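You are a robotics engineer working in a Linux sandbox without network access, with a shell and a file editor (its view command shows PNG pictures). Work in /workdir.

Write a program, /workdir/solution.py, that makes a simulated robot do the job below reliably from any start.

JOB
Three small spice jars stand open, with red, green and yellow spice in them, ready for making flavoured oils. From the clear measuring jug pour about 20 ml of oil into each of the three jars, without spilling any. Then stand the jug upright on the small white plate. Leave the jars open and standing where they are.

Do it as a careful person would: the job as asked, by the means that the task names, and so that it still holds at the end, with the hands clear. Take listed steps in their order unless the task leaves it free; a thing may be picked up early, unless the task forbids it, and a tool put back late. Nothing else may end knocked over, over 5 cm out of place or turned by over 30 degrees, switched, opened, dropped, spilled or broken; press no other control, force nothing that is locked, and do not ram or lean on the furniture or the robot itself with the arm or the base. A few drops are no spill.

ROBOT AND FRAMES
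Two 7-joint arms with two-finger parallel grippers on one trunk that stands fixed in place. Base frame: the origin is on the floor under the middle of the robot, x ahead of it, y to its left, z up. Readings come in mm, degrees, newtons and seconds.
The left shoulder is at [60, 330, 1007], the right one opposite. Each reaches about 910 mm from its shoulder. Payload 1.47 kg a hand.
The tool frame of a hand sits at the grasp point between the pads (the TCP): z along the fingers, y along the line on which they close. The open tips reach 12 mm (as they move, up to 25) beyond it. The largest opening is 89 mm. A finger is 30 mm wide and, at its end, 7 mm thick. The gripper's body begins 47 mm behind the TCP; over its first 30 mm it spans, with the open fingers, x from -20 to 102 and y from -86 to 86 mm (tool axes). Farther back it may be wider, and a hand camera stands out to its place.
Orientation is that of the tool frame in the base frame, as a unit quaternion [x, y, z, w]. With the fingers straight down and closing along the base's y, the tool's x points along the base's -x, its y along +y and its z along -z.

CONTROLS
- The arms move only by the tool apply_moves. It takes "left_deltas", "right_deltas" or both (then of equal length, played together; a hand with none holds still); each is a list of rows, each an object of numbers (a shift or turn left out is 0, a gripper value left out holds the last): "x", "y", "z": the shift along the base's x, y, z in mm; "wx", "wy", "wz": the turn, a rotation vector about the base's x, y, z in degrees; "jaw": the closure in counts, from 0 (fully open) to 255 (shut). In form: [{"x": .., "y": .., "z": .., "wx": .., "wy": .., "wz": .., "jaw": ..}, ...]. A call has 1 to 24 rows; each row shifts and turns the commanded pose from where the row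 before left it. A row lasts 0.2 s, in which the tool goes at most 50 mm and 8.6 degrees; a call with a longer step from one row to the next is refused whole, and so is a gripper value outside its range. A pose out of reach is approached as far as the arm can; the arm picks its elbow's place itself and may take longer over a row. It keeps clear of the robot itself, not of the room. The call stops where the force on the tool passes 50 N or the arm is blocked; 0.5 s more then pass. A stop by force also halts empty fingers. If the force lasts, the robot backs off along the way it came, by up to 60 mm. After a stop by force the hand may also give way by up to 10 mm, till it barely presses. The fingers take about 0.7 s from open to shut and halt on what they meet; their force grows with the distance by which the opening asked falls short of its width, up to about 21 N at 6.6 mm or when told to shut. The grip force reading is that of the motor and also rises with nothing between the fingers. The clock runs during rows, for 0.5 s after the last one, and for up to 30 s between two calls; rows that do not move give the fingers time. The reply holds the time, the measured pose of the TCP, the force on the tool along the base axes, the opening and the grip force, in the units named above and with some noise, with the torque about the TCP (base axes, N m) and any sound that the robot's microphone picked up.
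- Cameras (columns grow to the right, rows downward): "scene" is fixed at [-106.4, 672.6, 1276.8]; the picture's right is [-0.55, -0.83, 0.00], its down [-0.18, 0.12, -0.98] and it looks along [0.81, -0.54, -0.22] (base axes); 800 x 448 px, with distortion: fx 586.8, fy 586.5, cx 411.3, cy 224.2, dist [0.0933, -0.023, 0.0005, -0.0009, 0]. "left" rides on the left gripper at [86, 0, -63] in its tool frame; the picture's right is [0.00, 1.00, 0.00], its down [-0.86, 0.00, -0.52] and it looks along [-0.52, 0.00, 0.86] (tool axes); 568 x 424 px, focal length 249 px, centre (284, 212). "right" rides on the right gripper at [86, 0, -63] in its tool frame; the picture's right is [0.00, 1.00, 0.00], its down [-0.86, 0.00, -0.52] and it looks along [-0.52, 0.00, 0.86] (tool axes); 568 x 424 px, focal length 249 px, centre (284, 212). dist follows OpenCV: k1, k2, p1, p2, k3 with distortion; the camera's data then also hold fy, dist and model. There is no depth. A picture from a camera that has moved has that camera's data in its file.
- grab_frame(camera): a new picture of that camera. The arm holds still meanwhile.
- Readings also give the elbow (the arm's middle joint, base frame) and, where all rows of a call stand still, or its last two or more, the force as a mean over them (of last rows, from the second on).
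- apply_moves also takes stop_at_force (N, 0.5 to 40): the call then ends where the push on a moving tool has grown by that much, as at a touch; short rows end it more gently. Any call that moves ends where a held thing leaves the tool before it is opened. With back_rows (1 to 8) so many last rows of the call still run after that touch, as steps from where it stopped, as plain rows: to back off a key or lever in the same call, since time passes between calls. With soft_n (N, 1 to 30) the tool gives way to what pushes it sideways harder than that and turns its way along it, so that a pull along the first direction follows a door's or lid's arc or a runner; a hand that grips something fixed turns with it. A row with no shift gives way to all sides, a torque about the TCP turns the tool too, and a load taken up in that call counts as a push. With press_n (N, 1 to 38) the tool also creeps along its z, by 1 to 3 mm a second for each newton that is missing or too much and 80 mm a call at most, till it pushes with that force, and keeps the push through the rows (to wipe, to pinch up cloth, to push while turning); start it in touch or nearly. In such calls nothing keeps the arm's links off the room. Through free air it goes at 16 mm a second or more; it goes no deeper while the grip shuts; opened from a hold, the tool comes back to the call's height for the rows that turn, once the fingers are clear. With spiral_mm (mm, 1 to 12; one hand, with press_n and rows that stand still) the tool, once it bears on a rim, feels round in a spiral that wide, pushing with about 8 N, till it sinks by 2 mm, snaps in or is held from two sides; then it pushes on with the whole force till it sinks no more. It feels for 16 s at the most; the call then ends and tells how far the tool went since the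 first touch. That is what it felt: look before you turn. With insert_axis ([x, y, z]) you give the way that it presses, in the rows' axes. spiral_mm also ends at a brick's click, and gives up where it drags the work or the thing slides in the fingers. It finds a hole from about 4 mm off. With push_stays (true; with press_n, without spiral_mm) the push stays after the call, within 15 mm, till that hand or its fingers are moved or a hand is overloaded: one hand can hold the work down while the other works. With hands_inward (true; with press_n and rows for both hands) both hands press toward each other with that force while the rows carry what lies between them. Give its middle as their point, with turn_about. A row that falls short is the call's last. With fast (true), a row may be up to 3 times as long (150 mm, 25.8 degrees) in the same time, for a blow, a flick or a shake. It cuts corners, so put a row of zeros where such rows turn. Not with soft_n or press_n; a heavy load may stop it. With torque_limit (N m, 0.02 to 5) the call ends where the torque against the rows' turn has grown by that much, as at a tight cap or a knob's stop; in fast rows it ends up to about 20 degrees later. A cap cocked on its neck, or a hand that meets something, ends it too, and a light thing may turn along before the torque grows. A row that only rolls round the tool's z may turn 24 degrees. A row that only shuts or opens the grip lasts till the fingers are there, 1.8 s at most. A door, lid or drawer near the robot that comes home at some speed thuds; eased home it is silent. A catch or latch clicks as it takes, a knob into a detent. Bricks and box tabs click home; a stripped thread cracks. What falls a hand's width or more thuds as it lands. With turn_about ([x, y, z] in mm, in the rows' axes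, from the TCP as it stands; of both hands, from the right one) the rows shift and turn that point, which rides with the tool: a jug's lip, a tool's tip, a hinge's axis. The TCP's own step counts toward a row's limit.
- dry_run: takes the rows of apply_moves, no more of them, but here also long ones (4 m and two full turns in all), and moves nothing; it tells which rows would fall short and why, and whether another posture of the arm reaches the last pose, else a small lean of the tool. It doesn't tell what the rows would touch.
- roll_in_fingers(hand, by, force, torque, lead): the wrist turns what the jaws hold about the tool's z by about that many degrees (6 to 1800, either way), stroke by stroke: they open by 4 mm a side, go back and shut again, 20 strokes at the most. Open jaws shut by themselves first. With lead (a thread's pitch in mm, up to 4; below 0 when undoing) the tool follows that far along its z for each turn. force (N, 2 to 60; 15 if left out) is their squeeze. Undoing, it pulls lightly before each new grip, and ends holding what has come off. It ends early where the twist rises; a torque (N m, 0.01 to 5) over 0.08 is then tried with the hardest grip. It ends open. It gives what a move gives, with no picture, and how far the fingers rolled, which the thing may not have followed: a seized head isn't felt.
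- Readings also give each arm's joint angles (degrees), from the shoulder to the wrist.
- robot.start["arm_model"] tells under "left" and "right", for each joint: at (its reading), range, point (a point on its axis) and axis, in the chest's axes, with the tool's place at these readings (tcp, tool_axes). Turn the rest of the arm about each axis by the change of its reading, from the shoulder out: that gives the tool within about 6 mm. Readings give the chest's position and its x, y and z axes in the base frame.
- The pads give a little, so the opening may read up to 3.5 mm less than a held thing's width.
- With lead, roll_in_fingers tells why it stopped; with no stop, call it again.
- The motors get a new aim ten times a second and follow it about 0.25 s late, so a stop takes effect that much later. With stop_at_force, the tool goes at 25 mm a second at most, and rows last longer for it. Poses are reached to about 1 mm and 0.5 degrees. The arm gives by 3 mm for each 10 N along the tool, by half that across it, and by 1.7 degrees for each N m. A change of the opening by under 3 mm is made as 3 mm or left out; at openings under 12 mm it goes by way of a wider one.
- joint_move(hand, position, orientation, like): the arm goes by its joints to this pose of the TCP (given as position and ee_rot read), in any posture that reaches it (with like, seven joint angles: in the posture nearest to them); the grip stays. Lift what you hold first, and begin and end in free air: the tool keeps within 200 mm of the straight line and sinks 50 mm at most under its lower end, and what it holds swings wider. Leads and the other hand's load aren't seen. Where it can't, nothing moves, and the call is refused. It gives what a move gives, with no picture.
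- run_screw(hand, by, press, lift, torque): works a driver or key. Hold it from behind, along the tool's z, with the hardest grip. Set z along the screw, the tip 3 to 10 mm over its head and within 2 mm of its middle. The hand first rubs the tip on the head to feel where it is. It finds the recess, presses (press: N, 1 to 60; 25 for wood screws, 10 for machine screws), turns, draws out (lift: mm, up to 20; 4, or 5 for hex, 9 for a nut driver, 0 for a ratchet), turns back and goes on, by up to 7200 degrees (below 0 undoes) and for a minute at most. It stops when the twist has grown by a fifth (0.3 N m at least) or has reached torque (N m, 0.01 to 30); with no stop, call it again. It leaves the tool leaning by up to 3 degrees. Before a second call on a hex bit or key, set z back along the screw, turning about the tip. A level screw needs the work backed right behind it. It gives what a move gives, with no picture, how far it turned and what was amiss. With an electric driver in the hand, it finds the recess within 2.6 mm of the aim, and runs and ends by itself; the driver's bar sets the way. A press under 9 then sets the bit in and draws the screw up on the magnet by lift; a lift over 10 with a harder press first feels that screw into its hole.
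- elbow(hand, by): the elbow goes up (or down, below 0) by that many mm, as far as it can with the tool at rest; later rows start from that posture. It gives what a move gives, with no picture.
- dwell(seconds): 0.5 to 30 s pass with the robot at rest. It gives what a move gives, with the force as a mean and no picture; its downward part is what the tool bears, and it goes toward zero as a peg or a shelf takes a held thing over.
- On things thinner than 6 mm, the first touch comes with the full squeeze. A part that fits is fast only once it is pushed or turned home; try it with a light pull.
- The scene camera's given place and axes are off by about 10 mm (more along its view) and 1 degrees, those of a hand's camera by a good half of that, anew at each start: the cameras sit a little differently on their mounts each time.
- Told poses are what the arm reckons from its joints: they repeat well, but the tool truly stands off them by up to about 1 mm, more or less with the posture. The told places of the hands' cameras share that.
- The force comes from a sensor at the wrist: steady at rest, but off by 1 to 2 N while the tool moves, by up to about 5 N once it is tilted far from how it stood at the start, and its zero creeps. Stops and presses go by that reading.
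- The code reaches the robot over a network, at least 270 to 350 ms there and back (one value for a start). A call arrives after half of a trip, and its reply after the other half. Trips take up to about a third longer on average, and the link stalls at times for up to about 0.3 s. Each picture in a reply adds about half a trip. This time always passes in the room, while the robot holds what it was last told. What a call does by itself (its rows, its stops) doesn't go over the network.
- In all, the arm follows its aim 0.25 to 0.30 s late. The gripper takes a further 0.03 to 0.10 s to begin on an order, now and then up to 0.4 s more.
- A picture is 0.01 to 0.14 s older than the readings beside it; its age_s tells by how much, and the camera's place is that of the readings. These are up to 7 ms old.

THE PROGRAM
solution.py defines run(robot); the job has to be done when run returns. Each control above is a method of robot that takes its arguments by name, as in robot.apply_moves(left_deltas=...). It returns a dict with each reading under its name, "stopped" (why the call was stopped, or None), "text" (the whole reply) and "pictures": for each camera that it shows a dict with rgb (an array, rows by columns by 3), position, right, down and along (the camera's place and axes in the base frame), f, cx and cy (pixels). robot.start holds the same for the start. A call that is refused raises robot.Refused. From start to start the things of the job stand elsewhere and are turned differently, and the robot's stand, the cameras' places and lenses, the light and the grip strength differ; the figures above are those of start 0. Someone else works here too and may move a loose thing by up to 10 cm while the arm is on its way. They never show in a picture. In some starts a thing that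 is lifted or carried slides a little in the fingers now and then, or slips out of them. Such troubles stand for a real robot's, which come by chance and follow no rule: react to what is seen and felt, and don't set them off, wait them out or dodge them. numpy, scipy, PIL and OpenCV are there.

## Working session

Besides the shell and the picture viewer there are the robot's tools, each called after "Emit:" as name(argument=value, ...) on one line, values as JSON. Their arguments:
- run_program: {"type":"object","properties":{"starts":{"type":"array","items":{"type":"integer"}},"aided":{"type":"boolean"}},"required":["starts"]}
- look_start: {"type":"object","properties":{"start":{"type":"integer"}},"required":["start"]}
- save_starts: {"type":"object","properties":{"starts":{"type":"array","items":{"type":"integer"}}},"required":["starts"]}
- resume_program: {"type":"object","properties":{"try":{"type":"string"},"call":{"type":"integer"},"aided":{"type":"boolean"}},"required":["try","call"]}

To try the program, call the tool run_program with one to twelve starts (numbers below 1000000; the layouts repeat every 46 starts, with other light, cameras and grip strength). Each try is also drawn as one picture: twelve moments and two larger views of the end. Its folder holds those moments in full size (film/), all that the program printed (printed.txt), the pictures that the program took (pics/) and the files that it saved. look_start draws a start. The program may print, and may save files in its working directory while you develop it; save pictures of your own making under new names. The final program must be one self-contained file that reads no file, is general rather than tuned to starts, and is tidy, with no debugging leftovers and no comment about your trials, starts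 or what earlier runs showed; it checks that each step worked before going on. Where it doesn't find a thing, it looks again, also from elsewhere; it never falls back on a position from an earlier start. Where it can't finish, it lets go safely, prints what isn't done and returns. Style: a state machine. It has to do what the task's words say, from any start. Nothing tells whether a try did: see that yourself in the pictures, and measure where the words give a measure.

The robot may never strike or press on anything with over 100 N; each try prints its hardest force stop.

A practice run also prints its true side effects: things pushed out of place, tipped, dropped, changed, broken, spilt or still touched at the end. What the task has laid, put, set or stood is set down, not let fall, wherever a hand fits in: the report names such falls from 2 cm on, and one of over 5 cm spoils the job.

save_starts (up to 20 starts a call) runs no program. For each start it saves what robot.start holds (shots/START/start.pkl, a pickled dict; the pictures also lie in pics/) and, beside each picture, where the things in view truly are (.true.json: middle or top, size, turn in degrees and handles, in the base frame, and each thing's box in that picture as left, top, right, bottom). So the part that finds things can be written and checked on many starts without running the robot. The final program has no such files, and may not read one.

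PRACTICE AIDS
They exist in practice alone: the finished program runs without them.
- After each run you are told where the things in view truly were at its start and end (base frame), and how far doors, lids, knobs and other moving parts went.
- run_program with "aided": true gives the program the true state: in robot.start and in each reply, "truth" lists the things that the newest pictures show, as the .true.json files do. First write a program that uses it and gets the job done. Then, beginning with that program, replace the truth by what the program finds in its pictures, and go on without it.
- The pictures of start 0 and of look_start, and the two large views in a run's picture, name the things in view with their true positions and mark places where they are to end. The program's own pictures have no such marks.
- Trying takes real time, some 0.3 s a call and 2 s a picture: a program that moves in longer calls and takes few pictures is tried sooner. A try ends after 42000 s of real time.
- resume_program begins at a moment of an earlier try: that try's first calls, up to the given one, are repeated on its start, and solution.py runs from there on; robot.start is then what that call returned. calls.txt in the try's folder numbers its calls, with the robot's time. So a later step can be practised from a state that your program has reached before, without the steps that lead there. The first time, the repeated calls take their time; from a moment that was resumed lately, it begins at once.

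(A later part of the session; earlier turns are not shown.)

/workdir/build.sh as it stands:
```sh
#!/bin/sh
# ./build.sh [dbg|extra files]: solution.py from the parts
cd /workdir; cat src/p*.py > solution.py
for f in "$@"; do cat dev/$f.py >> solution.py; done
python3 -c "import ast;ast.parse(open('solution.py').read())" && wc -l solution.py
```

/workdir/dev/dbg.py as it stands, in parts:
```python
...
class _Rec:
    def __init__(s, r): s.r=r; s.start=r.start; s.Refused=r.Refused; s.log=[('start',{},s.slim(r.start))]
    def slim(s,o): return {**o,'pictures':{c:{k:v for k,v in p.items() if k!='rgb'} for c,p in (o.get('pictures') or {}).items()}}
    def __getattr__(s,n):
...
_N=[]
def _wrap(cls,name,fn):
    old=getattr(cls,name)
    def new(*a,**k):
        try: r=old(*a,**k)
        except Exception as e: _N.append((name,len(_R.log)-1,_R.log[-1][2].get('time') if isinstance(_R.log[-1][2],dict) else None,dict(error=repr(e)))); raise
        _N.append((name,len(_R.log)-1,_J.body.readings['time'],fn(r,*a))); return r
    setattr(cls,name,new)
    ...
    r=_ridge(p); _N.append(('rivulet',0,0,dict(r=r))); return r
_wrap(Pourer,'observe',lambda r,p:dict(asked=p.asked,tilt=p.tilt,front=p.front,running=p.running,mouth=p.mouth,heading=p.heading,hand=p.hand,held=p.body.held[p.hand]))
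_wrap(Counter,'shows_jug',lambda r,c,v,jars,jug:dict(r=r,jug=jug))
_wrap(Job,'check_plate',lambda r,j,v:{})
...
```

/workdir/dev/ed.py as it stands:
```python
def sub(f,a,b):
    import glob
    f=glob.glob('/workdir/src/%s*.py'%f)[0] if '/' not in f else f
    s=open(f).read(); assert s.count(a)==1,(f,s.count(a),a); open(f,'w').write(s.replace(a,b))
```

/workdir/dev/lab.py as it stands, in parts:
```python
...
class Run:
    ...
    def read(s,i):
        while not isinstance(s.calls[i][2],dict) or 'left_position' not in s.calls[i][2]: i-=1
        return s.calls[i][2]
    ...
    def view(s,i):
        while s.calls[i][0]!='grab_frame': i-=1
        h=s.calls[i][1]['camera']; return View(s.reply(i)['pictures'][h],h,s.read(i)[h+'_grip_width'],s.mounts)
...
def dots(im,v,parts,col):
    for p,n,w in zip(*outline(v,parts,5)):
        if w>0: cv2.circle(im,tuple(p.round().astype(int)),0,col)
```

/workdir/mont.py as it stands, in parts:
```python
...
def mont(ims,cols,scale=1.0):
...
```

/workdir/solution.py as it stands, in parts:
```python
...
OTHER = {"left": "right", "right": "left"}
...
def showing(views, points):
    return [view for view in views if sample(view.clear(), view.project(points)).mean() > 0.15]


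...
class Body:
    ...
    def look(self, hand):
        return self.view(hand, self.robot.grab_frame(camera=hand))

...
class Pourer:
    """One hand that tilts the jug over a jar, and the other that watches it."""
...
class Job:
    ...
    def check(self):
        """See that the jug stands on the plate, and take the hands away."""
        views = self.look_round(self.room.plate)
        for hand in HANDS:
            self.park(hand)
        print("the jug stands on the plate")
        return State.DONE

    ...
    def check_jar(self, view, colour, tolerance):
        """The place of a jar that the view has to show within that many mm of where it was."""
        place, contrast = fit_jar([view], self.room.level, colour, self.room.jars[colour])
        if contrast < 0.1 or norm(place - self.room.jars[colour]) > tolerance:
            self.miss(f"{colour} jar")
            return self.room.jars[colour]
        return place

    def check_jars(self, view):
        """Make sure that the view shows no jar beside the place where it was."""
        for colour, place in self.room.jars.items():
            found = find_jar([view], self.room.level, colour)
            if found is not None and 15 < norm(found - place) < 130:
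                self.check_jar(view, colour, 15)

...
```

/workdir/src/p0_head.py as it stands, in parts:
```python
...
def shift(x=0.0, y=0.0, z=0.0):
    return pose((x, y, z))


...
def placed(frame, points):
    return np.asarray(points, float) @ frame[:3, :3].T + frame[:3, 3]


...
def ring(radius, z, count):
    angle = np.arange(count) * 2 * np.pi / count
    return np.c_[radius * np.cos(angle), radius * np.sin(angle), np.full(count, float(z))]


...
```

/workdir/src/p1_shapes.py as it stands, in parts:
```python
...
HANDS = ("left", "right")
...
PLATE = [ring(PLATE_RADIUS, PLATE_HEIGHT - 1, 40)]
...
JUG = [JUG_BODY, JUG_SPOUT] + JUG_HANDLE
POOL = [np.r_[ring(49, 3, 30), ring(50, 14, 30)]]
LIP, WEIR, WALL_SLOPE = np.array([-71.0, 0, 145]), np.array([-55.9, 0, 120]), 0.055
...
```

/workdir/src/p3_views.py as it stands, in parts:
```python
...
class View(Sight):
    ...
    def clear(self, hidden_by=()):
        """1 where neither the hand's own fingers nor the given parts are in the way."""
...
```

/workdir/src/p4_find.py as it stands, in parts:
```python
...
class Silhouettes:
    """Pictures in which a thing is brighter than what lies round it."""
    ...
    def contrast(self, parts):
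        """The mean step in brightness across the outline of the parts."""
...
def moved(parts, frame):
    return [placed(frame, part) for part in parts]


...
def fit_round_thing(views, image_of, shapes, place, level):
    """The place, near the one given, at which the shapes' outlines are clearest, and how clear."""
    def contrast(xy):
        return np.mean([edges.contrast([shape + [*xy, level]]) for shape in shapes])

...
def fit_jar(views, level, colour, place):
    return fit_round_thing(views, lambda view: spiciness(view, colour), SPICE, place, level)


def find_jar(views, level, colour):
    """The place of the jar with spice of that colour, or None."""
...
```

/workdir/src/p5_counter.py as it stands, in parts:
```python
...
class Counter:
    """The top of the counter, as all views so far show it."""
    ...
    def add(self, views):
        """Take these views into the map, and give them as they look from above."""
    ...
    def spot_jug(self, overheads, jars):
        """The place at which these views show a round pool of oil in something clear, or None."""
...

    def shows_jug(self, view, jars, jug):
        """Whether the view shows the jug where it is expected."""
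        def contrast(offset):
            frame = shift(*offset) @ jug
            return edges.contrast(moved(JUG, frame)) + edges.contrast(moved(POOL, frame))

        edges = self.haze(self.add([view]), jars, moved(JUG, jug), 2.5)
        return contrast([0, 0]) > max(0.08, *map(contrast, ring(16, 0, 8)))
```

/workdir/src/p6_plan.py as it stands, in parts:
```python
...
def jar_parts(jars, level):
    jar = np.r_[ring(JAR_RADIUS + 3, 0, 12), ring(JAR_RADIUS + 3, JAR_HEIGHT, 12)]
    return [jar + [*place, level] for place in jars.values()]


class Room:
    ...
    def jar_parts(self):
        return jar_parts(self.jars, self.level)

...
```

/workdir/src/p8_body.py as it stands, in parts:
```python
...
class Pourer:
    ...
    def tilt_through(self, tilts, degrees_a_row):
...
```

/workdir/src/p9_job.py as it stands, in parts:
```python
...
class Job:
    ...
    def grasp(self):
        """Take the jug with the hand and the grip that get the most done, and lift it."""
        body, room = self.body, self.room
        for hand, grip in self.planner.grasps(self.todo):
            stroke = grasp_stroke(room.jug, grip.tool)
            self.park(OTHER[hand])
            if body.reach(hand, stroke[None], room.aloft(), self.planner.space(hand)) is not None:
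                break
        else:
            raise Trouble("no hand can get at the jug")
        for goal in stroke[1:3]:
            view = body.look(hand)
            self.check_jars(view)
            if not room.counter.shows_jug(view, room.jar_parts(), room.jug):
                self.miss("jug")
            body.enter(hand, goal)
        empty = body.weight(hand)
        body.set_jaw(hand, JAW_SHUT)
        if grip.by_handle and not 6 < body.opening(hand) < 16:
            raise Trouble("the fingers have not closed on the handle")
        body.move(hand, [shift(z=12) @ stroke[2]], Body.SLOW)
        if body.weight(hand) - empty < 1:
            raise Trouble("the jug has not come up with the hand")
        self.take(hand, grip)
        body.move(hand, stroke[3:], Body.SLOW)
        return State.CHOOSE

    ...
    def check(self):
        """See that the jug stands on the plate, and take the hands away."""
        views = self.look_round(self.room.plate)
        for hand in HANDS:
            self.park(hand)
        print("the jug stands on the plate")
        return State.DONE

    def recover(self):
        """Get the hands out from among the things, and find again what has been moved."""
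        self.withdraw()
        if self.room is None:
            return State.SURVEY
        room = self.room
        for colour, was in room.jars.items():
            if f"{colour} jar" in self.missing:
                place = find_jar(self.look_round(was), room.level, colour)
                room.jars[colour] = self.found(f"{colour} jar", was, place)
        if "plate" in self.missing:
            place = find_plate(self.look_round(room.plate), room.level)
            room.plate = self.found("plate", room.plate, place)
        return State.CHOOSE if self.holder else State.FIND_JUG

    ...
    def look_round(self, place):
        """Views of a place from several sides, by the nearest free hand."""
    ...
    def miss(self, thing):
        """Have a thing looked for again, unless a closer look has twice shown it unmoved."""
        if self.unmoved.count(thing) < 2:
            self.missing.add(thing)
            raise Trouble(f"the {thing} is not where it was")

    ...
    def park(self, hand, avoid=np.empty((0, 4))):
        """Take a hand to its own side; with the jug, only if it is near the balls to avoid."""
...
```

View /workdir/v/a.png

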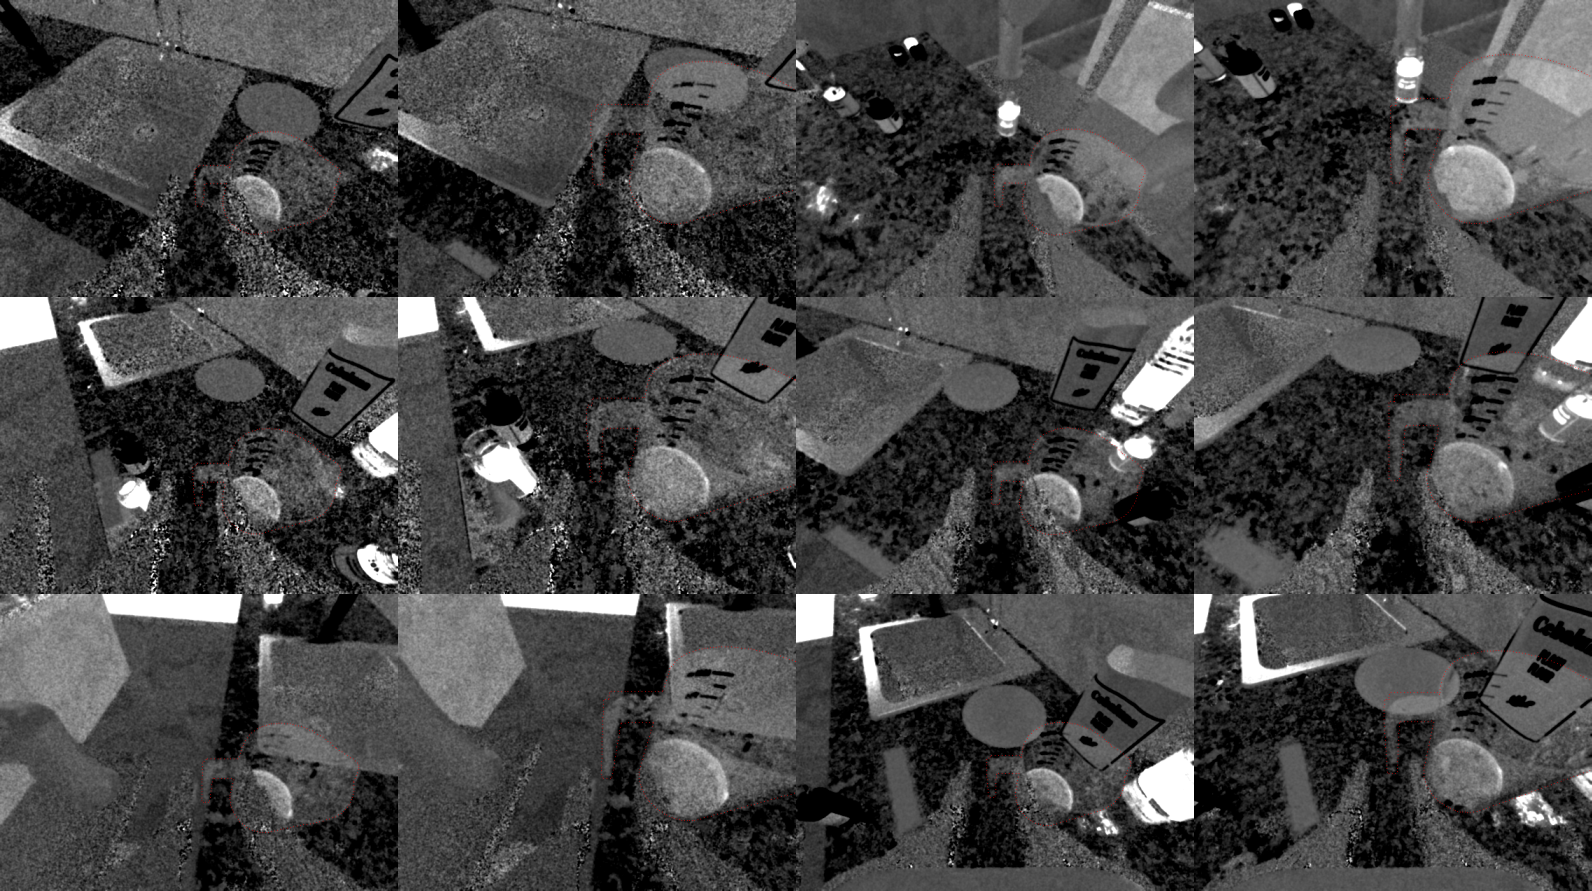

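```bash
cd /workdir && cat > t30.py <<'E'
exec(open('dev/lab.py').read())
def pc(v,jug):
    E=Silhouettes([v],[np.clip((v.tint-np.median(v.tint))/.04,0,1)],[v.clear()],2.5)
    f=lambda off:max(E.contrast([placed(jug,np.r_[ring(49,3,30),ring(50,dp,30)])+off]) for dp in range(5,33,3))
    return f(0),max(map(f,ring(12,0,8)))
for a in sys.argv[1:]:
    R=Run(a); N=[n for n in R.notes if n[0]=='shows_jug']
    for _,i,t,e in N[-2:]: print(a[9:],' | '.join('%.2f/%.2f'%pc(R.view(i),shift(*off)@e['jug']) for off in((0,0),(5,0),(10,0),(-10,0),(0,10),(0,-10),(20,0),(0,20),(-20,0),(0,-20),(40,40))))
    S=[n for n in R.notes if n[0]=='survey'][0]; d=S[3]; z=d['level']; jars=jar_parts(d['jars'],z); P=[n for n in R.notes if n[0]=='place'][-1]
    C=Counter([R.view(k) for k in R.files if k<=S[1]],z); V=[R.view(k) for k in R.files if k>P[1]]; o=C.add(V); p=C.spot_jug(o,jars)
    print('   end',len(V),None if p is None else (p-d['plate']).round(),[('%.2f/%.2f'%pc(v,shift(z=7)@P[3]['jug'])) for v in V])
    print('   ',[(n[0],n[1],n[3]['error'][9:30]) for n in R.notes if 'error' in n[3] and 'jug' not in n[3]['error']])
E
python3 t30.py 022_start{7,1,11,13,23,44}
```

```text
7 0.20/0.17 | 0.20/0.17 | 0.18/0.20 | 0.14/0.20 | 0.09/0.19 | 0.10/0.20 | 0.09/0.19 | 0.04/0.12 | 0.01/0.17 | 0.05/0.12 | 0.01/0.03
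7 0.24/0.18 | 0.20/0.20 | 0.15/0.22 | 0.15/0.24 | 0.07/0.21 | 0.08/0.22 | 0.11/0.21 | 0.04/0.07 | 0.00/0.17 | 0.04/0.12 | 0.02/0.03
   end 4 [-1.  2.] ['0.37/0.24', '0.38/0.23', '0.47/0.20', '0.49/0.28']
    []
1 0.18/0.19 | 0.17/0.19 | 0.06/0.19 | 0.19/0.18 | 0.11/0.19 | 0.10/0.19 | 0.00/0.11 | 0.05/0.13 | 0.07/0.19 | 0.05/0.11 | 0.00/0.00
1 0.22/0.22 | 0.20/0.23 | 0.15/0.24 | 0.22/0.22 | 0.06/0.21 | 0.08/0.23 | 0.03/0.19 | 0.03/0.08 | 0.19/0.23 | 0.06/0.10 | 0.00/0.01
   end 4 [8. 7.] ['0.26/0.30', '0.34/0.30', '0.28/0.30', '0.26/0.34']
    []
11 0.18/0.15 | 0.18/0.17 | 0.12/0.18 | 0.16/0.18 | 0.09/0.18 | 0.09/0.17 | 0.01/0.16 | 0.05/0.11 | 0.00/0.16 | 0.04/0.11 | 0.02/0.05
11 0.24/0.17 | 0.23/0.20 | 0.21/0.23 | 0.18/0.23 | 0.05/0.24 | 0.06/0.21 | 0.09/0.22 | 0.05/0.06 | 0.06/0.20 | 0.04/0.07 | 0.03/0.05
   end 4 [7. 1.] ['0.32/0.19', '0.34/0.22', '0.46/0.15', '0.33/0.24']
    [('grasp', 38, 'the yellow jar is not')]
13 0.17/0.18 | 0.17/0.17 | 0.15/0.17 | 0.07/0.17 | 0.09/0.17 | 0.12/0.17 | 0.10/0.19 | 0.04/0.11 | 0.00/0.12 | 0.06/0.15 | 0.02/0.02
13 0.22/0.15 | 0.19/0.18 | 0.16/0.20 | 0.11/0.21 | 0.07/0.19 | 0.05/0.20 | 0.12/0.17 | 0.02/0.08 | 0.01/0.15 | 0.03/0.08 | 0.02/0.04
   end 4 [14. 11.] ['0.18/0.28', '0.24/0.30', '0.20/0.33', '0.21/0.30']
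    []
23 0.09/0.10 | 0.09/0.10 | 0.09/0.10 | 0.06/0.10 | 0.09/0.09 | 0.07/0.10 | 0.06/0.09 | 0.07/0.10 | -0.00/0.08 | 0.00/0.08 | 0.00/0.01
23 0.23/0.20 | 0.13/0.18 | 0.07/0.22 | 0.09/0.20 | 0.13/0.20 | 0.08/0.22 | 0.05/0.18 | 0.08/0.19 | 0.03/0.11 | 0.01/0.10 | 0.02/0.07
   end 4 [ 6. 15.] ['0.16/0.29', '0.11/0.30', '0.18/0.42', '0.16/0.46']
    [('check_plate', 313, 'the plate is not wher'), ('place', 313, 'the plate is not wher')]
44 0.20/0.15 | 0.21/0.18 | 0.19/0.20 | 0.16/0.20 | 0.10/0.21 | 0.10/0.20 | 0.05/0.20 | 0.04/0.13 | -0.00/0.18 | 0.04/0.13 | 0.01/0.01
44 0.24/0.17 | 0.21/0.20 | 0.18/0.23 | 0.18/0.23 | 0.08/0.24 | 0.05/0.23 | 0.08/0.20 | 0.04/0.11 | 0.01/0.20 | 0.03/0.08 | 0.02/0.05
   end 4 [5. 6.] ['0.30/0.30', '0.37/0.30', '0.46/0.23', '0.37/0.31']
    []
```

```bash
cd /workdir && python3 - <<'E'
exec(open('dev/ed.py').read())
s=open('src/p5_counter.py').read(); s=s[:s.index('\n\n    def shows_jug')]+'\n'; open('src/p5_counter.py','w').write(s)
sub('p1','POOL = [np.r_[ring(49, 3, 30), ring(50, 14, 30)]]','POOLS = [np.r_[ring(49, 3, 30), ring(50, depth, 30)] for depth in range(5, 33, 3)]')
s=open('src/p4_find.py').read().rstrip('\n')+'''


def shows_jug(view, jug):
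    """Whether the view shows a pool of oil just where the jug is thought to stand."""
    def contrast(offset):
        return max(edges.contrast([pool + offset]) for pool in moved(POOLS, jug))

    oil = np.clip((view.tint - np.median(view.tint)) / 0.04, 0, 1)
    edges = Silhouettes([view], [oil], [view.clear()], 2.5)
    return contrast(0) > max(0.055, 0.8 * max(map(contrast, ring(12, 0, 8))))

'''
open('src/p4_find.py','w').write(s)
sub('p9','room.counter.shows_jug(view, room.jar_parts(), room.jug)','shows_jug(view, room.jug)')
sub('p9','''        views = self.look_round(self.room.plate)
        for hand in HANDS:
            self.park(hand)
        print("the jug stands on the plate")
''','''        room = self.room
        place = room.counter.spot_jug(room.counter.add(self.look_round(room.plate)), room.jar_parts())
        if place is not None and norm(place - room.plate) > 40:
            self.miss("plate")
        for hand in HANDS:
            self.park(hand)
        print("the jug was set down on the plate" + (", but is not seen there" * (place is None)))
''')
E
cat inhand.py; python3 inhand.py 022_start23 022_start1 | awk 'NR%2==0' | head -40; cat > t31.py <<'E'
exec(open('dev/lab.py').read())
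out=[]
R=Run('022_start11'); d=R.notes[1][3]; v=R.view(38); z=d['level']; print(d['jars']['yellow'],find_jar([v],z,'yellow'),fit_jar([v],z,'yellow',d['jars']['yellow'])); im=v.rgb[...,::-1].copy(); dots(im,v,jar_parts(d['jars'],z),(0,0,255)); out.append(im)
for n in (7,1,11,13,44,23):
  R=Run('022_start%d'%n); d=R.notes[1][3]; z=d['level']; i=[q[1] for q in R.notes if q[0]=='check_plate'][0]; v=R.view(i); p,c=fit_round_thing([v],lambda view:np.log(view.gray+20),PLATE,d['plate'],z); print(n,(p-d['plate']).round(),c)
im=v.rgb[...,::-1].copy(); dots(im,v,[PLATE[0]+[*d['plate'],z]],(0,0,255)); out.append(im); cv2.imwrite('v/a.png',mont(out,2))
E
python3 t31.py
```

```text
exec(open('dev/lab.py').read())
for a in sys.argv[1:]:
    R=Run(a); print(a); h=None; ev={}
    for name,i,t,d in R.notes:
        if 'next' in d: ev[i]=(d['holder'],d['grip'])
    last=None; tl=-99
    for i,c in enumerate(R.calls):
        if i in ev: h,g=ev[i]
        T=[t for t in (c[2].get('truth') or []) if 'jug' in t['name']] if isinstance(c[2],dict) else []
        if h and T and R.read(i)[h+'_grip_width']<20:
            t=T[0]; J=R.tool(i,h)@GRIPS[g].held; p=placed(inv(J),t['centre'])-[16,0,72.5]; r=R.read(i)
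            p=np.r_[p,t.get('tilt',0)-tilt_of(J)]
            if last is None or np.abs(p-last).max()>1.8 or r['time']-tl>100: print('  %d t%.0f'%(i,r['time']),p.round(1),'at %.0f'%tilt_of(J),r[h+'_finger_force'],end=';'); last=p; tl=r['time']
    print(); last=None
    for o in observations(R):
        g=[v for k,v in ev.items() if k<o['i']][-1][1]; D=inv(BAR)@inv(GRIPS[g].held)@o['fitted']@BAR; p=np.r_[D[:3,3],step_between(np.eye(4),D)[1][0]]
        if last is None or np.abs(p-last).max()>2: print('  fit t%.0f'%o['t'],p.round(1),end=';'); last=p
    print()
  76 t146 [-0.4 -0.3 -0.5  0.4] at 2 27.9;  155 t249 [ 0.7 -1.1 -0.3  0.5] at 69 27.4;  161 t261 [-0.5 -2.  -3.1  0.5] at 9 28.2;  233 t364 [-0.4 -2.3 -3.   1.1] at 7 28.2;  309 t465 [-0.4 -2.7 -2.9  1.1] at 2 27.7;  325 t506 [ 0.1 -2.3 -8.8  1.7] at 1 28.3;
022_start1
  fit t184 [-0.1  1.3  0.8 -0.5];  fit t440 [0.  1.9 1.  1.6];  fit t506 [-0.9  2.4  3.4  1.7];
[ 689.99240112 -123.64361572] [ 695.77929688 -137.81738281] (array([ 695.70236206, -137.70709229]), np.float64(0.3920197150870416))
7 [-0.  0.] 0.09053624367785816
1 [-1.  2.] 0.04410963467039197
11 [0. 1.] 0.09612337055661781
13 [-1.  4.] 0.06165979516080671
44 [ 1. -1.] 0.09418675559457657
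23 [0. 0.] 0.0
```

View /workdir/v/a.png

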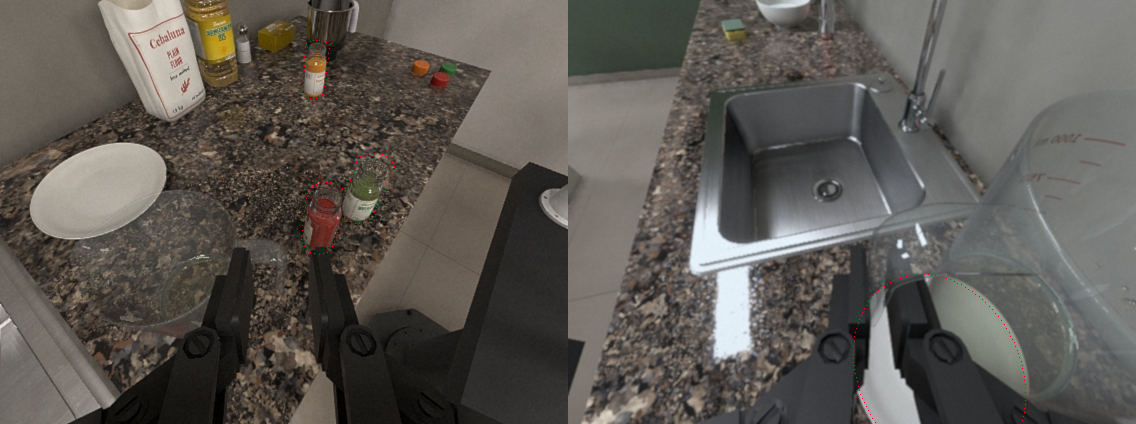

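```bash
cd /workdir && python3 - <<'E'
exec(open('dev/ed.py').read())
sub('p4','.mean() > 0.15]','.mean() > 0.05]')
sub('p9','''15 < norm(found - place) < 130:
                self.check_jar(view, colour, 15)''','''25 < norm(found - place) < 130:
                self.check_jar(view, colour, 25)''')
sub('dev/dbg.py','running=p.running','running=p.has_run')
sub('dev/dbg.py',"_wrap(Counter,'shows_jug',lambda r,c,v,jars,jug:dict(r=r,jug=jug))","""_sj=shows_jug
def shows_jug(v,jug):
    r=_sj(v,jug); _N.append(('shows_jug',len(_R.log)-1,0,dict(r=r,jug=jug))); return r""")
sub('dev/dbg.py',"def slim(s,o): return {**o,","def slim(s,o): return {**o,'wall':_tm.time(),")
E
cat > dev/dry.py <<'E'

def _aim(s): s.check(s.body.look(OTHER[s.hand])); s.tilt_through([5],3)
Pourer.aim=_aim; Pourer.find_volume=lambda s:130.; Pourer.drain_to=lambda s,v:v
E
./build.sh dbg dry; python3 -m pyflakes solution.py 2>/dev/null | head
```

```text
1641 solution.py
```

Emit:
run_program(starts=[5,8,16,28,31,32,45,0,4,34,2,3], aided=true)

```text
start 5: the program ran to its end; ended at 232 s after 113 calls; force stops 0; side effects: none; picture: runs/032_start5/film.png
truly, at the start (base frame, mm): measuring jug middle [584.0, 393.0, 982.0], turned 2.0 degrees; spice jar middle [391.0, 318.0, 960.0], turned -108.0 degrees; spice jar middle [756.0, 94.0, 960.0], turned -24.0 degrees; spice jar middle [632.0, 90.0, 960.0], turned 175.0 degrees; side plate middle [816.0, 386.0, 920.0], turned 107.0 degrees
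truly, at the end (base frame, mm): measuring jug middle [588.0, -46.0, 982.0], turned -160.0 degrees; spice jar middle [391.0, 318.0, 960.0], turned -108.0 degrees; spice jar middle [756.0, 94.0, 960.0], turned -24.0 degrees; spice jar middle [632.0, 90.0, 960.0], turned 175.0 degrees; side plate middle [816.0, 386.0, 920.0], turned 107.0 degrees; lid middle [420.0, -410.0, 919.0], turned -90.0 degrees; lid middle [420.0, -350.0, 919.0], turned -90.0 degrees; lid middle [480.0, -380.0, 919.0], turned -90.0 degrees
truly, parts that move: clean steel grinder jar hub turns from 0 (shut) to 360 (open) degrees: 0 at the start, 0 to 0 on the way, 0 at the end; top back counter drawer slides from 0 (shut) to 475 (open) mm: 0 at the start, 0 to 0 on the way, 0 at the end; second back counter drawer slides from 0 (shut) to 475 (open) mm: 0 at the start, 0 to 0 on the way, 0 at the end
poured about 20 ml into the red jar
poured about 20 ml into the yellow jar
SET_ASIDE: there is no place at which to change the grip
SET_ASIDE: there is no place at which to change the grip
SET_ASIDE: there is no place at which to change the grip
SET_ASIDE: there is no place at which to change the grip
SET_ASIDE: there is no place at which to change the grip
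SET_ASIDE: there is no place at which to change the grip
SET_ASIDE: there is no place at which to change the grip
SET_ASIDE: there is no place at which to change the grip
SET_ASIDE: there is no place at which to change the grip
SET_ASIDE: there is no place at which to change the grip
SET_ASIDE: there is no place at which to change the grip
SET_ASIDE: there is no place at which to change the grip
SET_ASIDE: there is no place at which to change the grip
not done: oil for the green jar, the jug on the plate
calls 114 t 231.9 cpu 24 left ml 90

start 8: the program ran to its end; ended at 436 s after 233 calls; force stops 0; side effects: measuring jug tipped; spilled 122 ml or g; spilled 122 ml, and the words allow no drop; spice jar/cap was pushed out of place; measuring jug was dropped, not set down; something was spilt; picture: runs/032_start8/film.png
truly, at the start (base frame, mm): measuring jug middle [385.0, 21.0, 982.0], turned -89.0 degrees; spice jar middle [413.0, -168.0, 960.0], turned -84.0 degrees; spice jar middle [597.0, 49.0, 960.0], turned -43.0 degrees; spice jar middle [367.0, -312.0, 960.0], turned -175.0 degrees; side plate middle [695.0, 253.0, 920.0], turned -143.0 degrees
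truly, at the end (base frame, mm): measuring jug middle [527.0, -333.0, 961.0], turned -91.0 degrees; spice jar middle [413.0, -168.0, 960.0], turned -84.0 degrees; spice jar middle [597.0, 49.0, 960.0], turned -43.0 degrees; spice jar middle [367.0, -312.0, 960.0], turned -175.0 degrees; side plate middle [695.0, 253.0, 920.0], turned -143.0 degrees; lid middle [420.0, -460.0, 919.0], turned -90.0 degrees; lid middle [420.0, -400.0, 919.0], turned -90.0 degrees; lid middle [530.0, -529.0, 919.0], turned -113.0 degrees; clean steel grinder jar middle [627.0, -452.0, 969.0], turned -110.0 degrees
truly, parts that move: clean steel grinder jar hub turns from 0 (shut) to 360 (open) degrees: 0 at the start, 0 to 0 on the way, 0 at the end; tap spout turns from 0 (shut) to 60 (open) degrees: 0 at the start, 0 to 0 on the way, 0 at the end; top back counter drawer slides from 0 (shut) to 475 (open) mm: 0 at the start, 0 to 0 on the way, 0 at the end; second back counter drawer slides from 0 (shut) to 475 (open) mm: 0 at the start, 0 to 0 on the way, 0 at the end; tap lever turns from 0 (shut) to 40 (open) degrees: 0 at the start, 0 to 0 on the way, 0 at the end
poured about 20 ml into the yellow jar
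poured about 20 ml into the green jar
poured about 20 ml into the red jar
CHECK: the plate is not where it was
FIND_JUG: the jug's handle was not found
FIND_JUG: the jug's handle was not found
FIND_JUG: the jug was not found
FIND_JUG: the jug's handle was not found
FIND_JUG: the jug's handle was not found
FIND_JUG: the jug was not found
FIND_JUG: the jug was not found
FIND_JUG: the jug's handle was not found
FIND_JUG: the jug's handle was not found
FIND_JUG: the jug was not found
FIND_JUG: the jug was not found
FIND_JUG: the jug's handle was not found
not done: the jug on the plate
calls 234 t 435.3 cpu 34 left ml 70

start 16: the program ran to its end; ended at 257 s after 125 calls; force stops 0; side effects: none; picture: runs/032_start16/film.png
truly, at the start (base frame, mm): measuring jug middle [417.0, 262.0, 982.0], turned -87.0 degrees; spice jar middle [375.0, 129.0, 960.0], turned 134.0 degrees; spice jar middle [463.0, 12.0, 960.0], turned 109.0 degrees; spice jar middle [385.0, -230.0, 960.0], turned -108.0 degrees; side plate middle [757.0, 317.0, 920.0], turned -172.0 degrees; lid middle [420.0, -350.0, 919.0], turned -90.0 degrees; lid middle [420.0, -410.0, 919.0], turned -90.0 degrees; lid middle [480.0, -380.0, 919.0], turned -90.0 degrees; clean steel grinder jar middle [622.0, -401.0, 969.0], turned -110.0 degrees
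truly, at the end (base frame, mm): measuring jug middle [751.0, 336.0, 989.0], turned 139.0 degrees; spice jar middle [375.0, 129.0, 960.0], turned 134.0 degrees; spice jar middle [463.0, 12.0, 960.0], turned 109.0 degrees; spice jar middle [385.0, -230.0, 960.0], turned -108.0 degrees; side plate middle [757.0, 317.0, 920.0], turned -172.0 degrees; lid middle [420.0, -410.0, 919.0], turned -90.0 degrees; lid middle [420.0, -350.0, 919.0], turned -90.0 degrees; lid middle [480.0, -380.0, 919.0], turned -90.0 degrees; clean steel grinder jar middle [622.0, -401.0, 969.0], turned -110.0 degrees
truly, parts that move: clean steel grinder jar hub turns from 0 (shut) to 360 (open) degrees: 0 at the start, 0 to 0 on the way, 0 at the end; top back counter drawer slides from 0 (shut) to 475 (open) mm: 0 at the start, 0 to 0 on the way, 0 at the end; tap spout turns from 0 (shut) to 60 (open) degrees: 0 at the start, 0 to 0 on the way, 0 at the end; tap lever turns from 0 (shut) to 40 (open) degrees: 0 at the start, 0 to 0 on the way, 0 at the end
poured about 20 ml into the green jar
POUR: the jug cannot be brought over the yellow jar
poured about 20 ml into the yellow jar
poured about 20 ml into the red jar
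the jug was set down on the plate
calls 126 t 256.9 cpu 23 left ml 70

start 28: the program ran to its end; ended at 315 s after 148 calls; force stops 0; side effects: none; picture: runs/032_start28/film.png
truly, at the start (base frame, mm): measuring jug middle [520.0, 136.0, 982.0], turned -47.0 degrees; spice jar middle [839.0, -100.0, 960.0], turned -153.0 degrees; spice jar middle [515.0, -91.0, 960.0], turned 143.0 degrees; spice jar middle [597.0, -359.0, 960.0], turned -39.0 degrees; side plate middle [908.0, 209.0, 920.0], turned -107.0 degrees; lid middle [520.0, -400.0, 919.0], turned -90.0 degrees; lid middle [520.0, -460.0, 919.0], turned -90.0 degrees; lid middle [580.0, -430.0, 919.0], turned -90.0 degrees
truly, at the end (base frame, mm): measuring jug middle [904.0, 192.0, 989.0], turned -105.0 degrees; spice jar middle [839.0, -100.0, 960.0], turned -153.0 degrees; spice jar middle [515.0, -91.0, 960.0], turned 143.0 degrees; spice jar middle [597.0, -359.0, 960.0], turned -39.0 degrees; side plate middle [908.0, 209.0, 920.0], turned -107.0 degrees; lid middle [520.0, -460.0, 919.0], turned -90.0 degrees; lid middle [520.0, -400.0, 919.0], turned -90.0 degrees; lid middle [580.0, -430.0, 919.0], turned -90.0 degrees
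truly, parts that move: clean steel grinder jar hub turns from 0 (shut) to 360 (open) degrees: 0 at the start, 0 to 0 on the way, 0 at the end; top back counter drawer slides from 0 (shut) to 475 (open) mm: 0 at the start, 0 to 0 on the way, 0 at the end; second back counter drawer slides from 0 (shut) to 475 (open) mm: 0 at the start, 0 to 0 on the way, 0 at the end; tap spout turns from 0 (shut) to 60 (open) degrees: 0 at the start, 0 to 0 on the way, 0 at the end
poured about 20 ml into the red jar
poured about 20 ml into the yellow jar
poured about 20 ml into the green jar
GRASP: the yellow jar is not where it was
the jug was set down on the plate
calls 149 t 315.0 cpu 23 left ml 70

start 31: the program ran to its end; ended at 152 s after 70 calls; force stops 0; side effects: none; picture: runs/032_start31/film.png
truly, at the start (base frame, mm): measuring jug middle [525.0, 2.0, 982.0], turned -6.0 degrees; spice jar middle [449.0, -187.0, 960.0], turned 52.0 degrees; spice jar middle [659.0, -229.0, 960.0], turned 173.0 degrees; spice jar middle [761.0, -319.0, 960.0], turned 35.0 degrees; side plate middle [893.0, 79.0, 920.0], turned 9.0 degrees; lid middle [470.0, -450.0, 919.0], turned -90.0 degrees
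truly, at the end (base frame, mm): measuring jug middle [575.0, 82.0, 982.0], turned 0.0 degrees; spice jar middle [449.0, -187.0, 960.0], turned 52.0 degrees; spice jar middle [659.0, -229.0, 960.0], turned 173.0 degrees; spice jar middle [761.0, -319.0, 960.0], turned 35.0 degrees; side plate middle [893.0, 79.0, 920.0], turned 9.0 degrees; lid middle [470.0, -450.0, 919.0], turned -90.0 degrees; lid middle [470.0, -510.0, 919.0], turned -90.0 degrees; lid middle [530.0, -480.0, 919.0], turned -90.0 degrees
truly, parts that move: clean steel grinder jar hub turns from 0 (shut) to 360 (open) degrees: 0 at the start, 0 to 0 on the way, 0 at the end; tap spout turns from 0 (shut) to 60 (open) degrees: 0 at the start, 0 to 0 on the way, 0 at the end
WATCH: the left hand cannot get a view of the yellow jar
WATCH: the left hand cannot get a view of the yellow jar
WATCH: the left hand cannot get a view of the yellow jar
WATCH: the left hand cannot get a view of the yellow jar
WATCH: the left hand cannot get a view of the yellow jar
WATCH: the left hand cannot get a view of the yellow jar
WATCH: the left hand cannot get a view of the yellow jar
WATCH: the left hand cannot get a view of the yellow jar
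WATCH: the left hand cannot get a view of the yellow jar
WATCH: the left hand cannot get a view of the yellow jar
WATCH: the left hand cannot get a view of the yellow jar
WATCH: the left hand cannot get a view of the yellow jar
WATCH: the left hand cannot get a view of the yellow jar
not done: oil for the yellow jar, oil for the red jar, oil for the green jar, the jug on the plate
calls 71 t 152.1 cpu 16 left ml None

start 32: the program ran to its end; ended at 310 s after 156 calls; force stops 0; side effects: none; picture: runs/032_start32/film.png
truly, at the start (base frame, mm): measuring jug middle [487.0, 254.0, 982.0], turned 74.0 degrees; spice jar middle [688.0, 300.0, 960.0], turned -98.0 degrees; spice jar middle [817.0, -40.0, 960.0], turned 163.0 degrees; spice jar middle [714.0, -52.0, 960.0], turned -53.0 degrees; side plate middle [947.0, 244.0, 920.0], turned 126.0 degrees; lid middle [520.0, -400.0, 919.0], turned -90.0 degrees; lid middle [520.0, -460.0, 919.0], turned -90.0 degrees; lid middle [580.0, -430.0, 919.0], turned -90.0 degrees
truly, at the end (base frame, mm): measuring jug middle [940.0, 260.0, 989.0], turned 124.0 degrees; spice jar middle [688.0, 300.0, 960.0], turned -98.0 degrees; spice jar middle [817.0, -40.0, 960.0], turned 163.0 degrees; spice jar middle [714.0, -52.0, 960.0], turned -53.0 degrees; side plate middle [947.0, 244.0, 920.0], turned 126.0 degrees; lid middle [520.0, -460.0, 919.0], turned -90.0 degrees; lid middle [520.0, -400.0, 919.0], turned -90.0 degrees; lid middle [580.0, -430.0, 919.0], turned -90.0 degrees
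truly, parts that move: clean steel grinder jar hub turns from 0 (shut) to 360 (open) degrees: 0 at the start, 0 to 0 on the way, 0 at the end; top back counter drawer slides from 0 (shut) to 475 (open) mm: 0 at the start, 0 to 0 on the way, 0 at the end; second back counter drawer slides from 0 (shut) to 475 (open) mm: 0 at the start, 0 to 0 on the way, 0 at the end; tap spout turns from 0 (shut) to 60 (open) degrees: 0 at the start, 0 to 0 on the way, 0 at the end; tap lever turns from 0 (shut) to 40 (open) degrees: 0 at the start, 0 to 0 on the way, 0 at the end
poured about 20 ml into the green jar
poured about 20 ml into the red jar
poured about 20 ml into the yellow jar
CHECK: the plate is not where it was
FIND_JUG: the jug's handle was not found
FIND_JUG: the jug's handle was not found
the jug was set down on the plate
calls 157 t 310.2 cpu 21 left ml 70

start 45: the program ran to its end; ended at 342 s after 175 calls; force stops 0; side effects: none; picture: runs/032_start45/film.png
truly, at the start (base frame, mm): measuring jug middle [351.0, 117.0, 982.0], turned 10.0 degrees; spice jar middle [517.0, -144.0, 960.0], turned 45.0 degrees; spice jar middle [621.0, -162.0, 960.0], turned 166.0 degrees; spice jar middle [387.0, -342.0, 960.0], turned 14.0 degrees; side plate middle [797.0, 85.0, 920.0], turned 11.0 degrees
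truly, at the end (base frame, mm): measuring jug middle [800.0, 101.0, 989.0], turned 75.0 degrees; spice jar middle [517.0, -144.0, 960.0], turned 45.0 degrees; spice jar middle [621.0, -162.0, 960.0], turned 166.0 degrees; spice jar middle [387.0, -342.0, 960.0], turned 14.0 degrees; side plate middle [797.0, 85.0, 920.0], turned 11.0 degrees; lid middle [370.0, -600.0, 919.0], turned -90.0 degrees; lid middle [430.0, -630.0, 919.0], turned -90.0 degrees; lid middle [370.0, -660.0, 919.0], turned -90.0 degrees; tap spout middle [750.0, 499.0, 1182.0], turned to 0.0 degrees (shut 0.0, open 60.0)
truly, parts that move: tap spout turns from 0 (shut) to 60 (open) degrees: 0 at the start, 0 to 0 on the way, 0 at the end; clean steel grinder jar hub turns from 0 (shut) to 360 (open) degrees: 0 at the start, 0 to 0 on the way, 0 at the end; tap lever turns from 0 (shut) to 40 (open) degrees: 0 at the start, 0 to 0 on the way, 0 at the end
GRASP: the green jar is not where it was
poured about 20 ml into the yellow jar
poured about 20 ml into the green jar
poured about 20 ml into the red jar
CHECK: the plate is not where it was
GRASP: no hand can get at the jug
the jug was set down on the plate
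calls 176 t 342.2 cpu 25 left ml 70

start 0: the program ran to its end; ended at 560 s after 288 calls; force stops 0; side effects: none; picture: runs/032_start0/film.png
truly, at the start (base frame, mm): measuring jug middle [491.0, 285.0, 982.0], turned -51.0 degrees; spice jar middle [531.0, 72.0, 960.0], turned 152.0 degrees; spice jar middle [509.0, -31.0, 960.0], turned -105.0 degrees; spice jar middle [676.0, -182.0, 960.0], turned -81.0 degrees; side plate middle [816.0, 332.0, 920.0], turned 37.0 degrees; lid middle [470.0, -350.0, 919.0], turned -90.0 degrees; lid middle [470.0, -410.0, 919.0], turned -90.0 degrees; lid middle [530.0, -380.0, 919.0], turned -90.0 degrees
truly, at the end (base frame, mm): measuring jug middle [814.0, 320.0, 989.0], turned -66.0 degrees; spice jar middle [531.0, 72.0, 960.0], turned 152.0 degrees; spice jar middle [509.0, -31.0, 960.0], turned -105.0 degrees; spice jar middle [676.0, -182.0, 960.0], turned -81.0 degrees; side plate middle [816.0, 332.0, 920.0], turned 37.0 degrees; lid middle [470.0, -410.0, 919.0], turned -90.0 degrees; lid middle [470.0, -350.0, 919.0], turned -90.0 degrees; lid middle [530.0, -380.0, 919.0], turned -90.0 degrees
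truly, parts that move: clean steel grinder jar hub turns from 0 (shut) to 360 (open) degrees: 0 at the start, 0 to 0 on the way, 0 at the end; top back counter drawer slides from 0 (shut) to 475 (open) mm: 0 at the start, 0 to 0 on the way, 0 at the end; second back counter drawer slides from 0 (shut) to 475 (open) mm: 0 at the start, 0 to 0 on the way, 0 at the end; tap spout turns from 0 (shut) to 60 (open) degrees: 0 at the start, 0 to 0 on the way, 0 at the end; tap lever turns from 0 (shut) to 40 (open) degrees: 0 at the start, 0 to 0 on the way, 0 at the end
poured about 20 ml into the yellow jar
poured about 20 ml into the red jar
poured about 20 ml into the green jar
CHECK: the plate is not where it was
PLACE: the jug has not come to stand
PLACE: the jug has not come to stand
PLACE: the jug has not come to stand
CHECK: the plate is not where it was
GRASP: the jug is not where it was
GRASP: the jug is not where it was
GRASP: the jug is not where it was
FIND_JUG: the jug's handle was not found
FIND_JUG: the jug's handle was not found
FIND_JUG: the jug's handle was not found
FIND_JUG: the jug's handle was not found
FIND_JUG: the jug's handle was not found
not done: the jug on the plate
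calls 289 t 559.4 cpu 40 left ml 70

start 4: the program ran to its end; ended at 310 s after 154 calls; force stops 0; side effects: none; picture: runs/032_start4/film.png
truly, at the start (base frame, mm): measuring jug middle [468.0, 340.0, 982.0], turned 152.0 degrees; spice jar middle [601.0, 86.0, 960.0], turned 15.0 degrees; spice jar middle [733.0, 147.0, 960.0], turned 143.0 degrees; spice jar middle [716.0, -72.0, 960.0], turned -30.0 degrees; side plate middle [768.0, 311.0, 920.0], turned -90.0 degrees; lid middle [470.0, -400.0, 919.0], turned -90.0 degrees; lid middle [470.0, -460.0, 919.0], turned -90.0 degrees; lid middle [530.0, -430.0, 919.0], turned -90.0 degrees; clean steel grinder jar middle [762.0, -267.0, 969.0], turned -110.0 degrees
truly, at the end (base frame, mm): measuring jug middle [754.0, 319.0, 989.0], turned 165.0 degrees; spice jar middle [601.0, 86.0, 960.0], turned 15.0 degrees; spice jar middle [733.0, 147.0, 960.0], turned 143.0 degrees; spice jar middle [716.0, -72.0, 960.0], turned -30.0 degrees; side plate middle [768.0, 311.0, 920.0], turned -90.0 degrees; lid middle [470.0, -460.0, 919.0], turned -90.0 degrees; lid middle [470.0, -400.0, 919.0], turned -90.0 degrees; lid middle [530.0, -430.0, 919.0], turned -90.0 degrees
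truly, parts that move: clean steel grinder jar hub turns from 0 (shut) to 360 (open) degrees: 0 at the start, 0 to 0 on the way, 0 at the end; tap spout turns from 0 (shut) to 60 (open) degrees: 0 at the start, 0 to 0 on the way, 0 at the end; tap lever turns from 0 (shut) to 40 (open) degrees: 0 at the start, 0 to 0 on the way, 0 at the end
poured about 20 ml into the yellow jar
poured about 20 ml into the green jar
poured about 20 ml into the red jar
CHECK: the plate is not where it was
GRASP: the jug is not where it was
the jug was set down on the plate
calls 155 t 309.9 cpu 22 left ml 70

start 34: the program ran to its end; ended at 193 s after 93 calls; force stops 0; side effects: none; picture: runs/032_start34/film.png
truly, at the start (base frame, mm): measuring jug middle [493.0, 194.0, 982.0], turned 175.0 degrees; spice jar middle [640.0, 41.0, 960.0], turned 93.0 degrees; spice jar middle [810.0, 92.0, 960.0], turned 131.0 degrees; spice jar middle [472.0, -214.0, 960.0], turned -161.0 degrees; side plate middle [818.0, 252.0, 920.0], turned -90.0 degrees
truly, at the end (base frame, mm): measuring jug middle [818.0, 269.0, 989.0], turned 91.0 degrees; spice jar middle [640.0, 41.0, 960.0], turned 93.0 degrees; spice jar middle [810.0, 92.0, 960.0], turned 131.0 degrees; spice jar middle [472.0, -214.0, 960.0], turned -161.0 degrees; side plate middle [818.0, 252.0, 920.0], turned -90.0 degrees; lid middle [520.0, -450.0, 919.0], turned -90.0 degrees; lid middle [520.0, -510.0, 919.0], turned -90.0 degrees; lid middle [580.0, -480.0, 919.0], turned -90.0 degrees
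truly, parts that move: clean steel grinder jar hub turns from 0 (shut) to 360 (open) degrees: 0 at the start, 0 to 0 on the way, 0 at the end; tap spout turns from 0 (shut) to 60 (open) degrees: 0 at the start, 0 to 0 on the way, 0 at the end; top back counter drawer slides from 0 (shut) to 475 (open) mm: 0 at the start, 0 to 0 on the way, 0 at the end; tap lever turns from 0 (shut) to 40 (open) degrees: 0 at the start, 0 to 0 on the way, 0 at the end
poured about 20 ml into the green jar
poured about 20 ml into the red jar
poured about 20 ml into the yellow jar
the jug was set down on the plate
calls 94 t 193.2 cpu 16 left ml 70

start 2: the program ran to its end; ended at 269 s after 135 calls; force stops 0; side effects: none; picture: runs/032_start2/film.png
truly, at the start (base frame, mm): measuring jug middle [493.0, 220.0, 982.0], turned -71.0 degrees; spice jar middle [498.0, 77.0, 960.0], turned 179.0 degrees; spice jar middle [644.0, -173.0, 960.0], turned 46.0 degrees; spice jar middle [688.0, -57.0, 960.0], turned 122.0 degrees; side plate middle [729.0, 249.0, 920.0], turned -155.0 degrees; lid middle [420.0, -400.0, 919.0], turned -90.0 degrees; lid middle [420.0, -460.0, 919.0], turned -90.0 degrees; lid middle [480.0, -430.0, 919.0], turned -90.0 degrees
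truly, at the end (base frame, mm): measuring jug middle [715.0, 246.0, 989.0], turned -152.0 degrees; spice jar middle [498.0, 77.0, 960.0], turned 179.0 degrees; spice jar middle [644.0, -173.0, 960.0], turned 46.0 degrees; spice jar middle [688.0, -57.0, 960.0], turned 122.0 degrees; side plate middle [729.0, 249.0, 920.0], turned -155.0 degrees; lid middle [420.0, -460.0, 919.0], turned -90.0 degrees; lid middle [420.0, -400.0, 919.0], turned -90.0 degrees; lid middle [480.0, -430.0, 919.0], turned -90.0 degrees
truly, parts that move: clean steel grinder jar hub turns from 0 (shut) to 360 (open) degrees: 0 at the start, 0 to 0 on the way, 0 at the end
WATCH: the green jar is not where it was
poured about 20 ml into the green jar
poured about 20 ml into the yellow jar
poured about 20 ml into the red jar
the jug was set down on the plate
calls 136 t 268.6 cpu 22 left ml 70

start 3: the program ran to its end; ended at 296 s after 151 calls; force stops 0; side effects: none; picture: runs/032_start3/film.png
truly, at the start (base frame, mm): measuring jug middle [462.0, 349.0, 982.0], turned -2.0 degrees; spice jar middle [766.0, 32.0, 960.0], turned 121.0 degrees; spice jar middle [495.0, 209.0, 960.0], turned -140.0 degrees; spice jar middle [678.0, -144.0, 960.0], turned -160.0 degrees; side plate middle [899.0, 370.0, 920.0], turned -150.0 degrees; lid middle [470.0, -350.0, 919.0], turned -90.0 degrees; lid middle [470.0, -410.0, 919.0], turned -90.0 degrees; lid middle [530.0, -380.0, 919.0], turned -90.0 degrees
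truly, at the end (base frame, mm): measuring jug middle [895.0, 386.0, 989.0], turned 109.0 degrees; spice jar middle [766.0, 32.0, 960.0], turned 121.0 degrees; spice jar middle [495.0, 209.0, 960.0], turned -140.0 degrees; spice jar middle [678.0, -144.0, 960.0], turned -160.0 degrees; side plate middle [899.0, 370.0, 920.0], turned -150.0 degrees; lid middle [470.0, -410.0, 919.0], turned -90.0 degrees; lid middle [470.0, -350.0, 919.0], turned -90.0 degrees; lid middle [530.0, -380.0, 919.0], turned -90.0 degrees
truly, parts that move: clean steel grinder jar hub turns from 0 (shut) to 360 (open) degrees: 0 at the start, 0 to 0 on the way, 0 at the end; tap spout turns from 0 (shut) to 60 (open) degrees: 0 at the start, 0 to 0 on the way, 0 at the end; tap lever turns from 0 (shut) to 40 (open) degrees: 0 at the start, 0 to 0 on the way, 0 at the end
poured about 20 ml into the yellow jar
poured about 20 ml into the red jar
poured about 20 ml into the green jar
CHECK: the plate is not where it was
GRASP: the jug is not where it was
the jug was set down on the plate
calls 152 t 295.5 cpu 21 left ml 70
```

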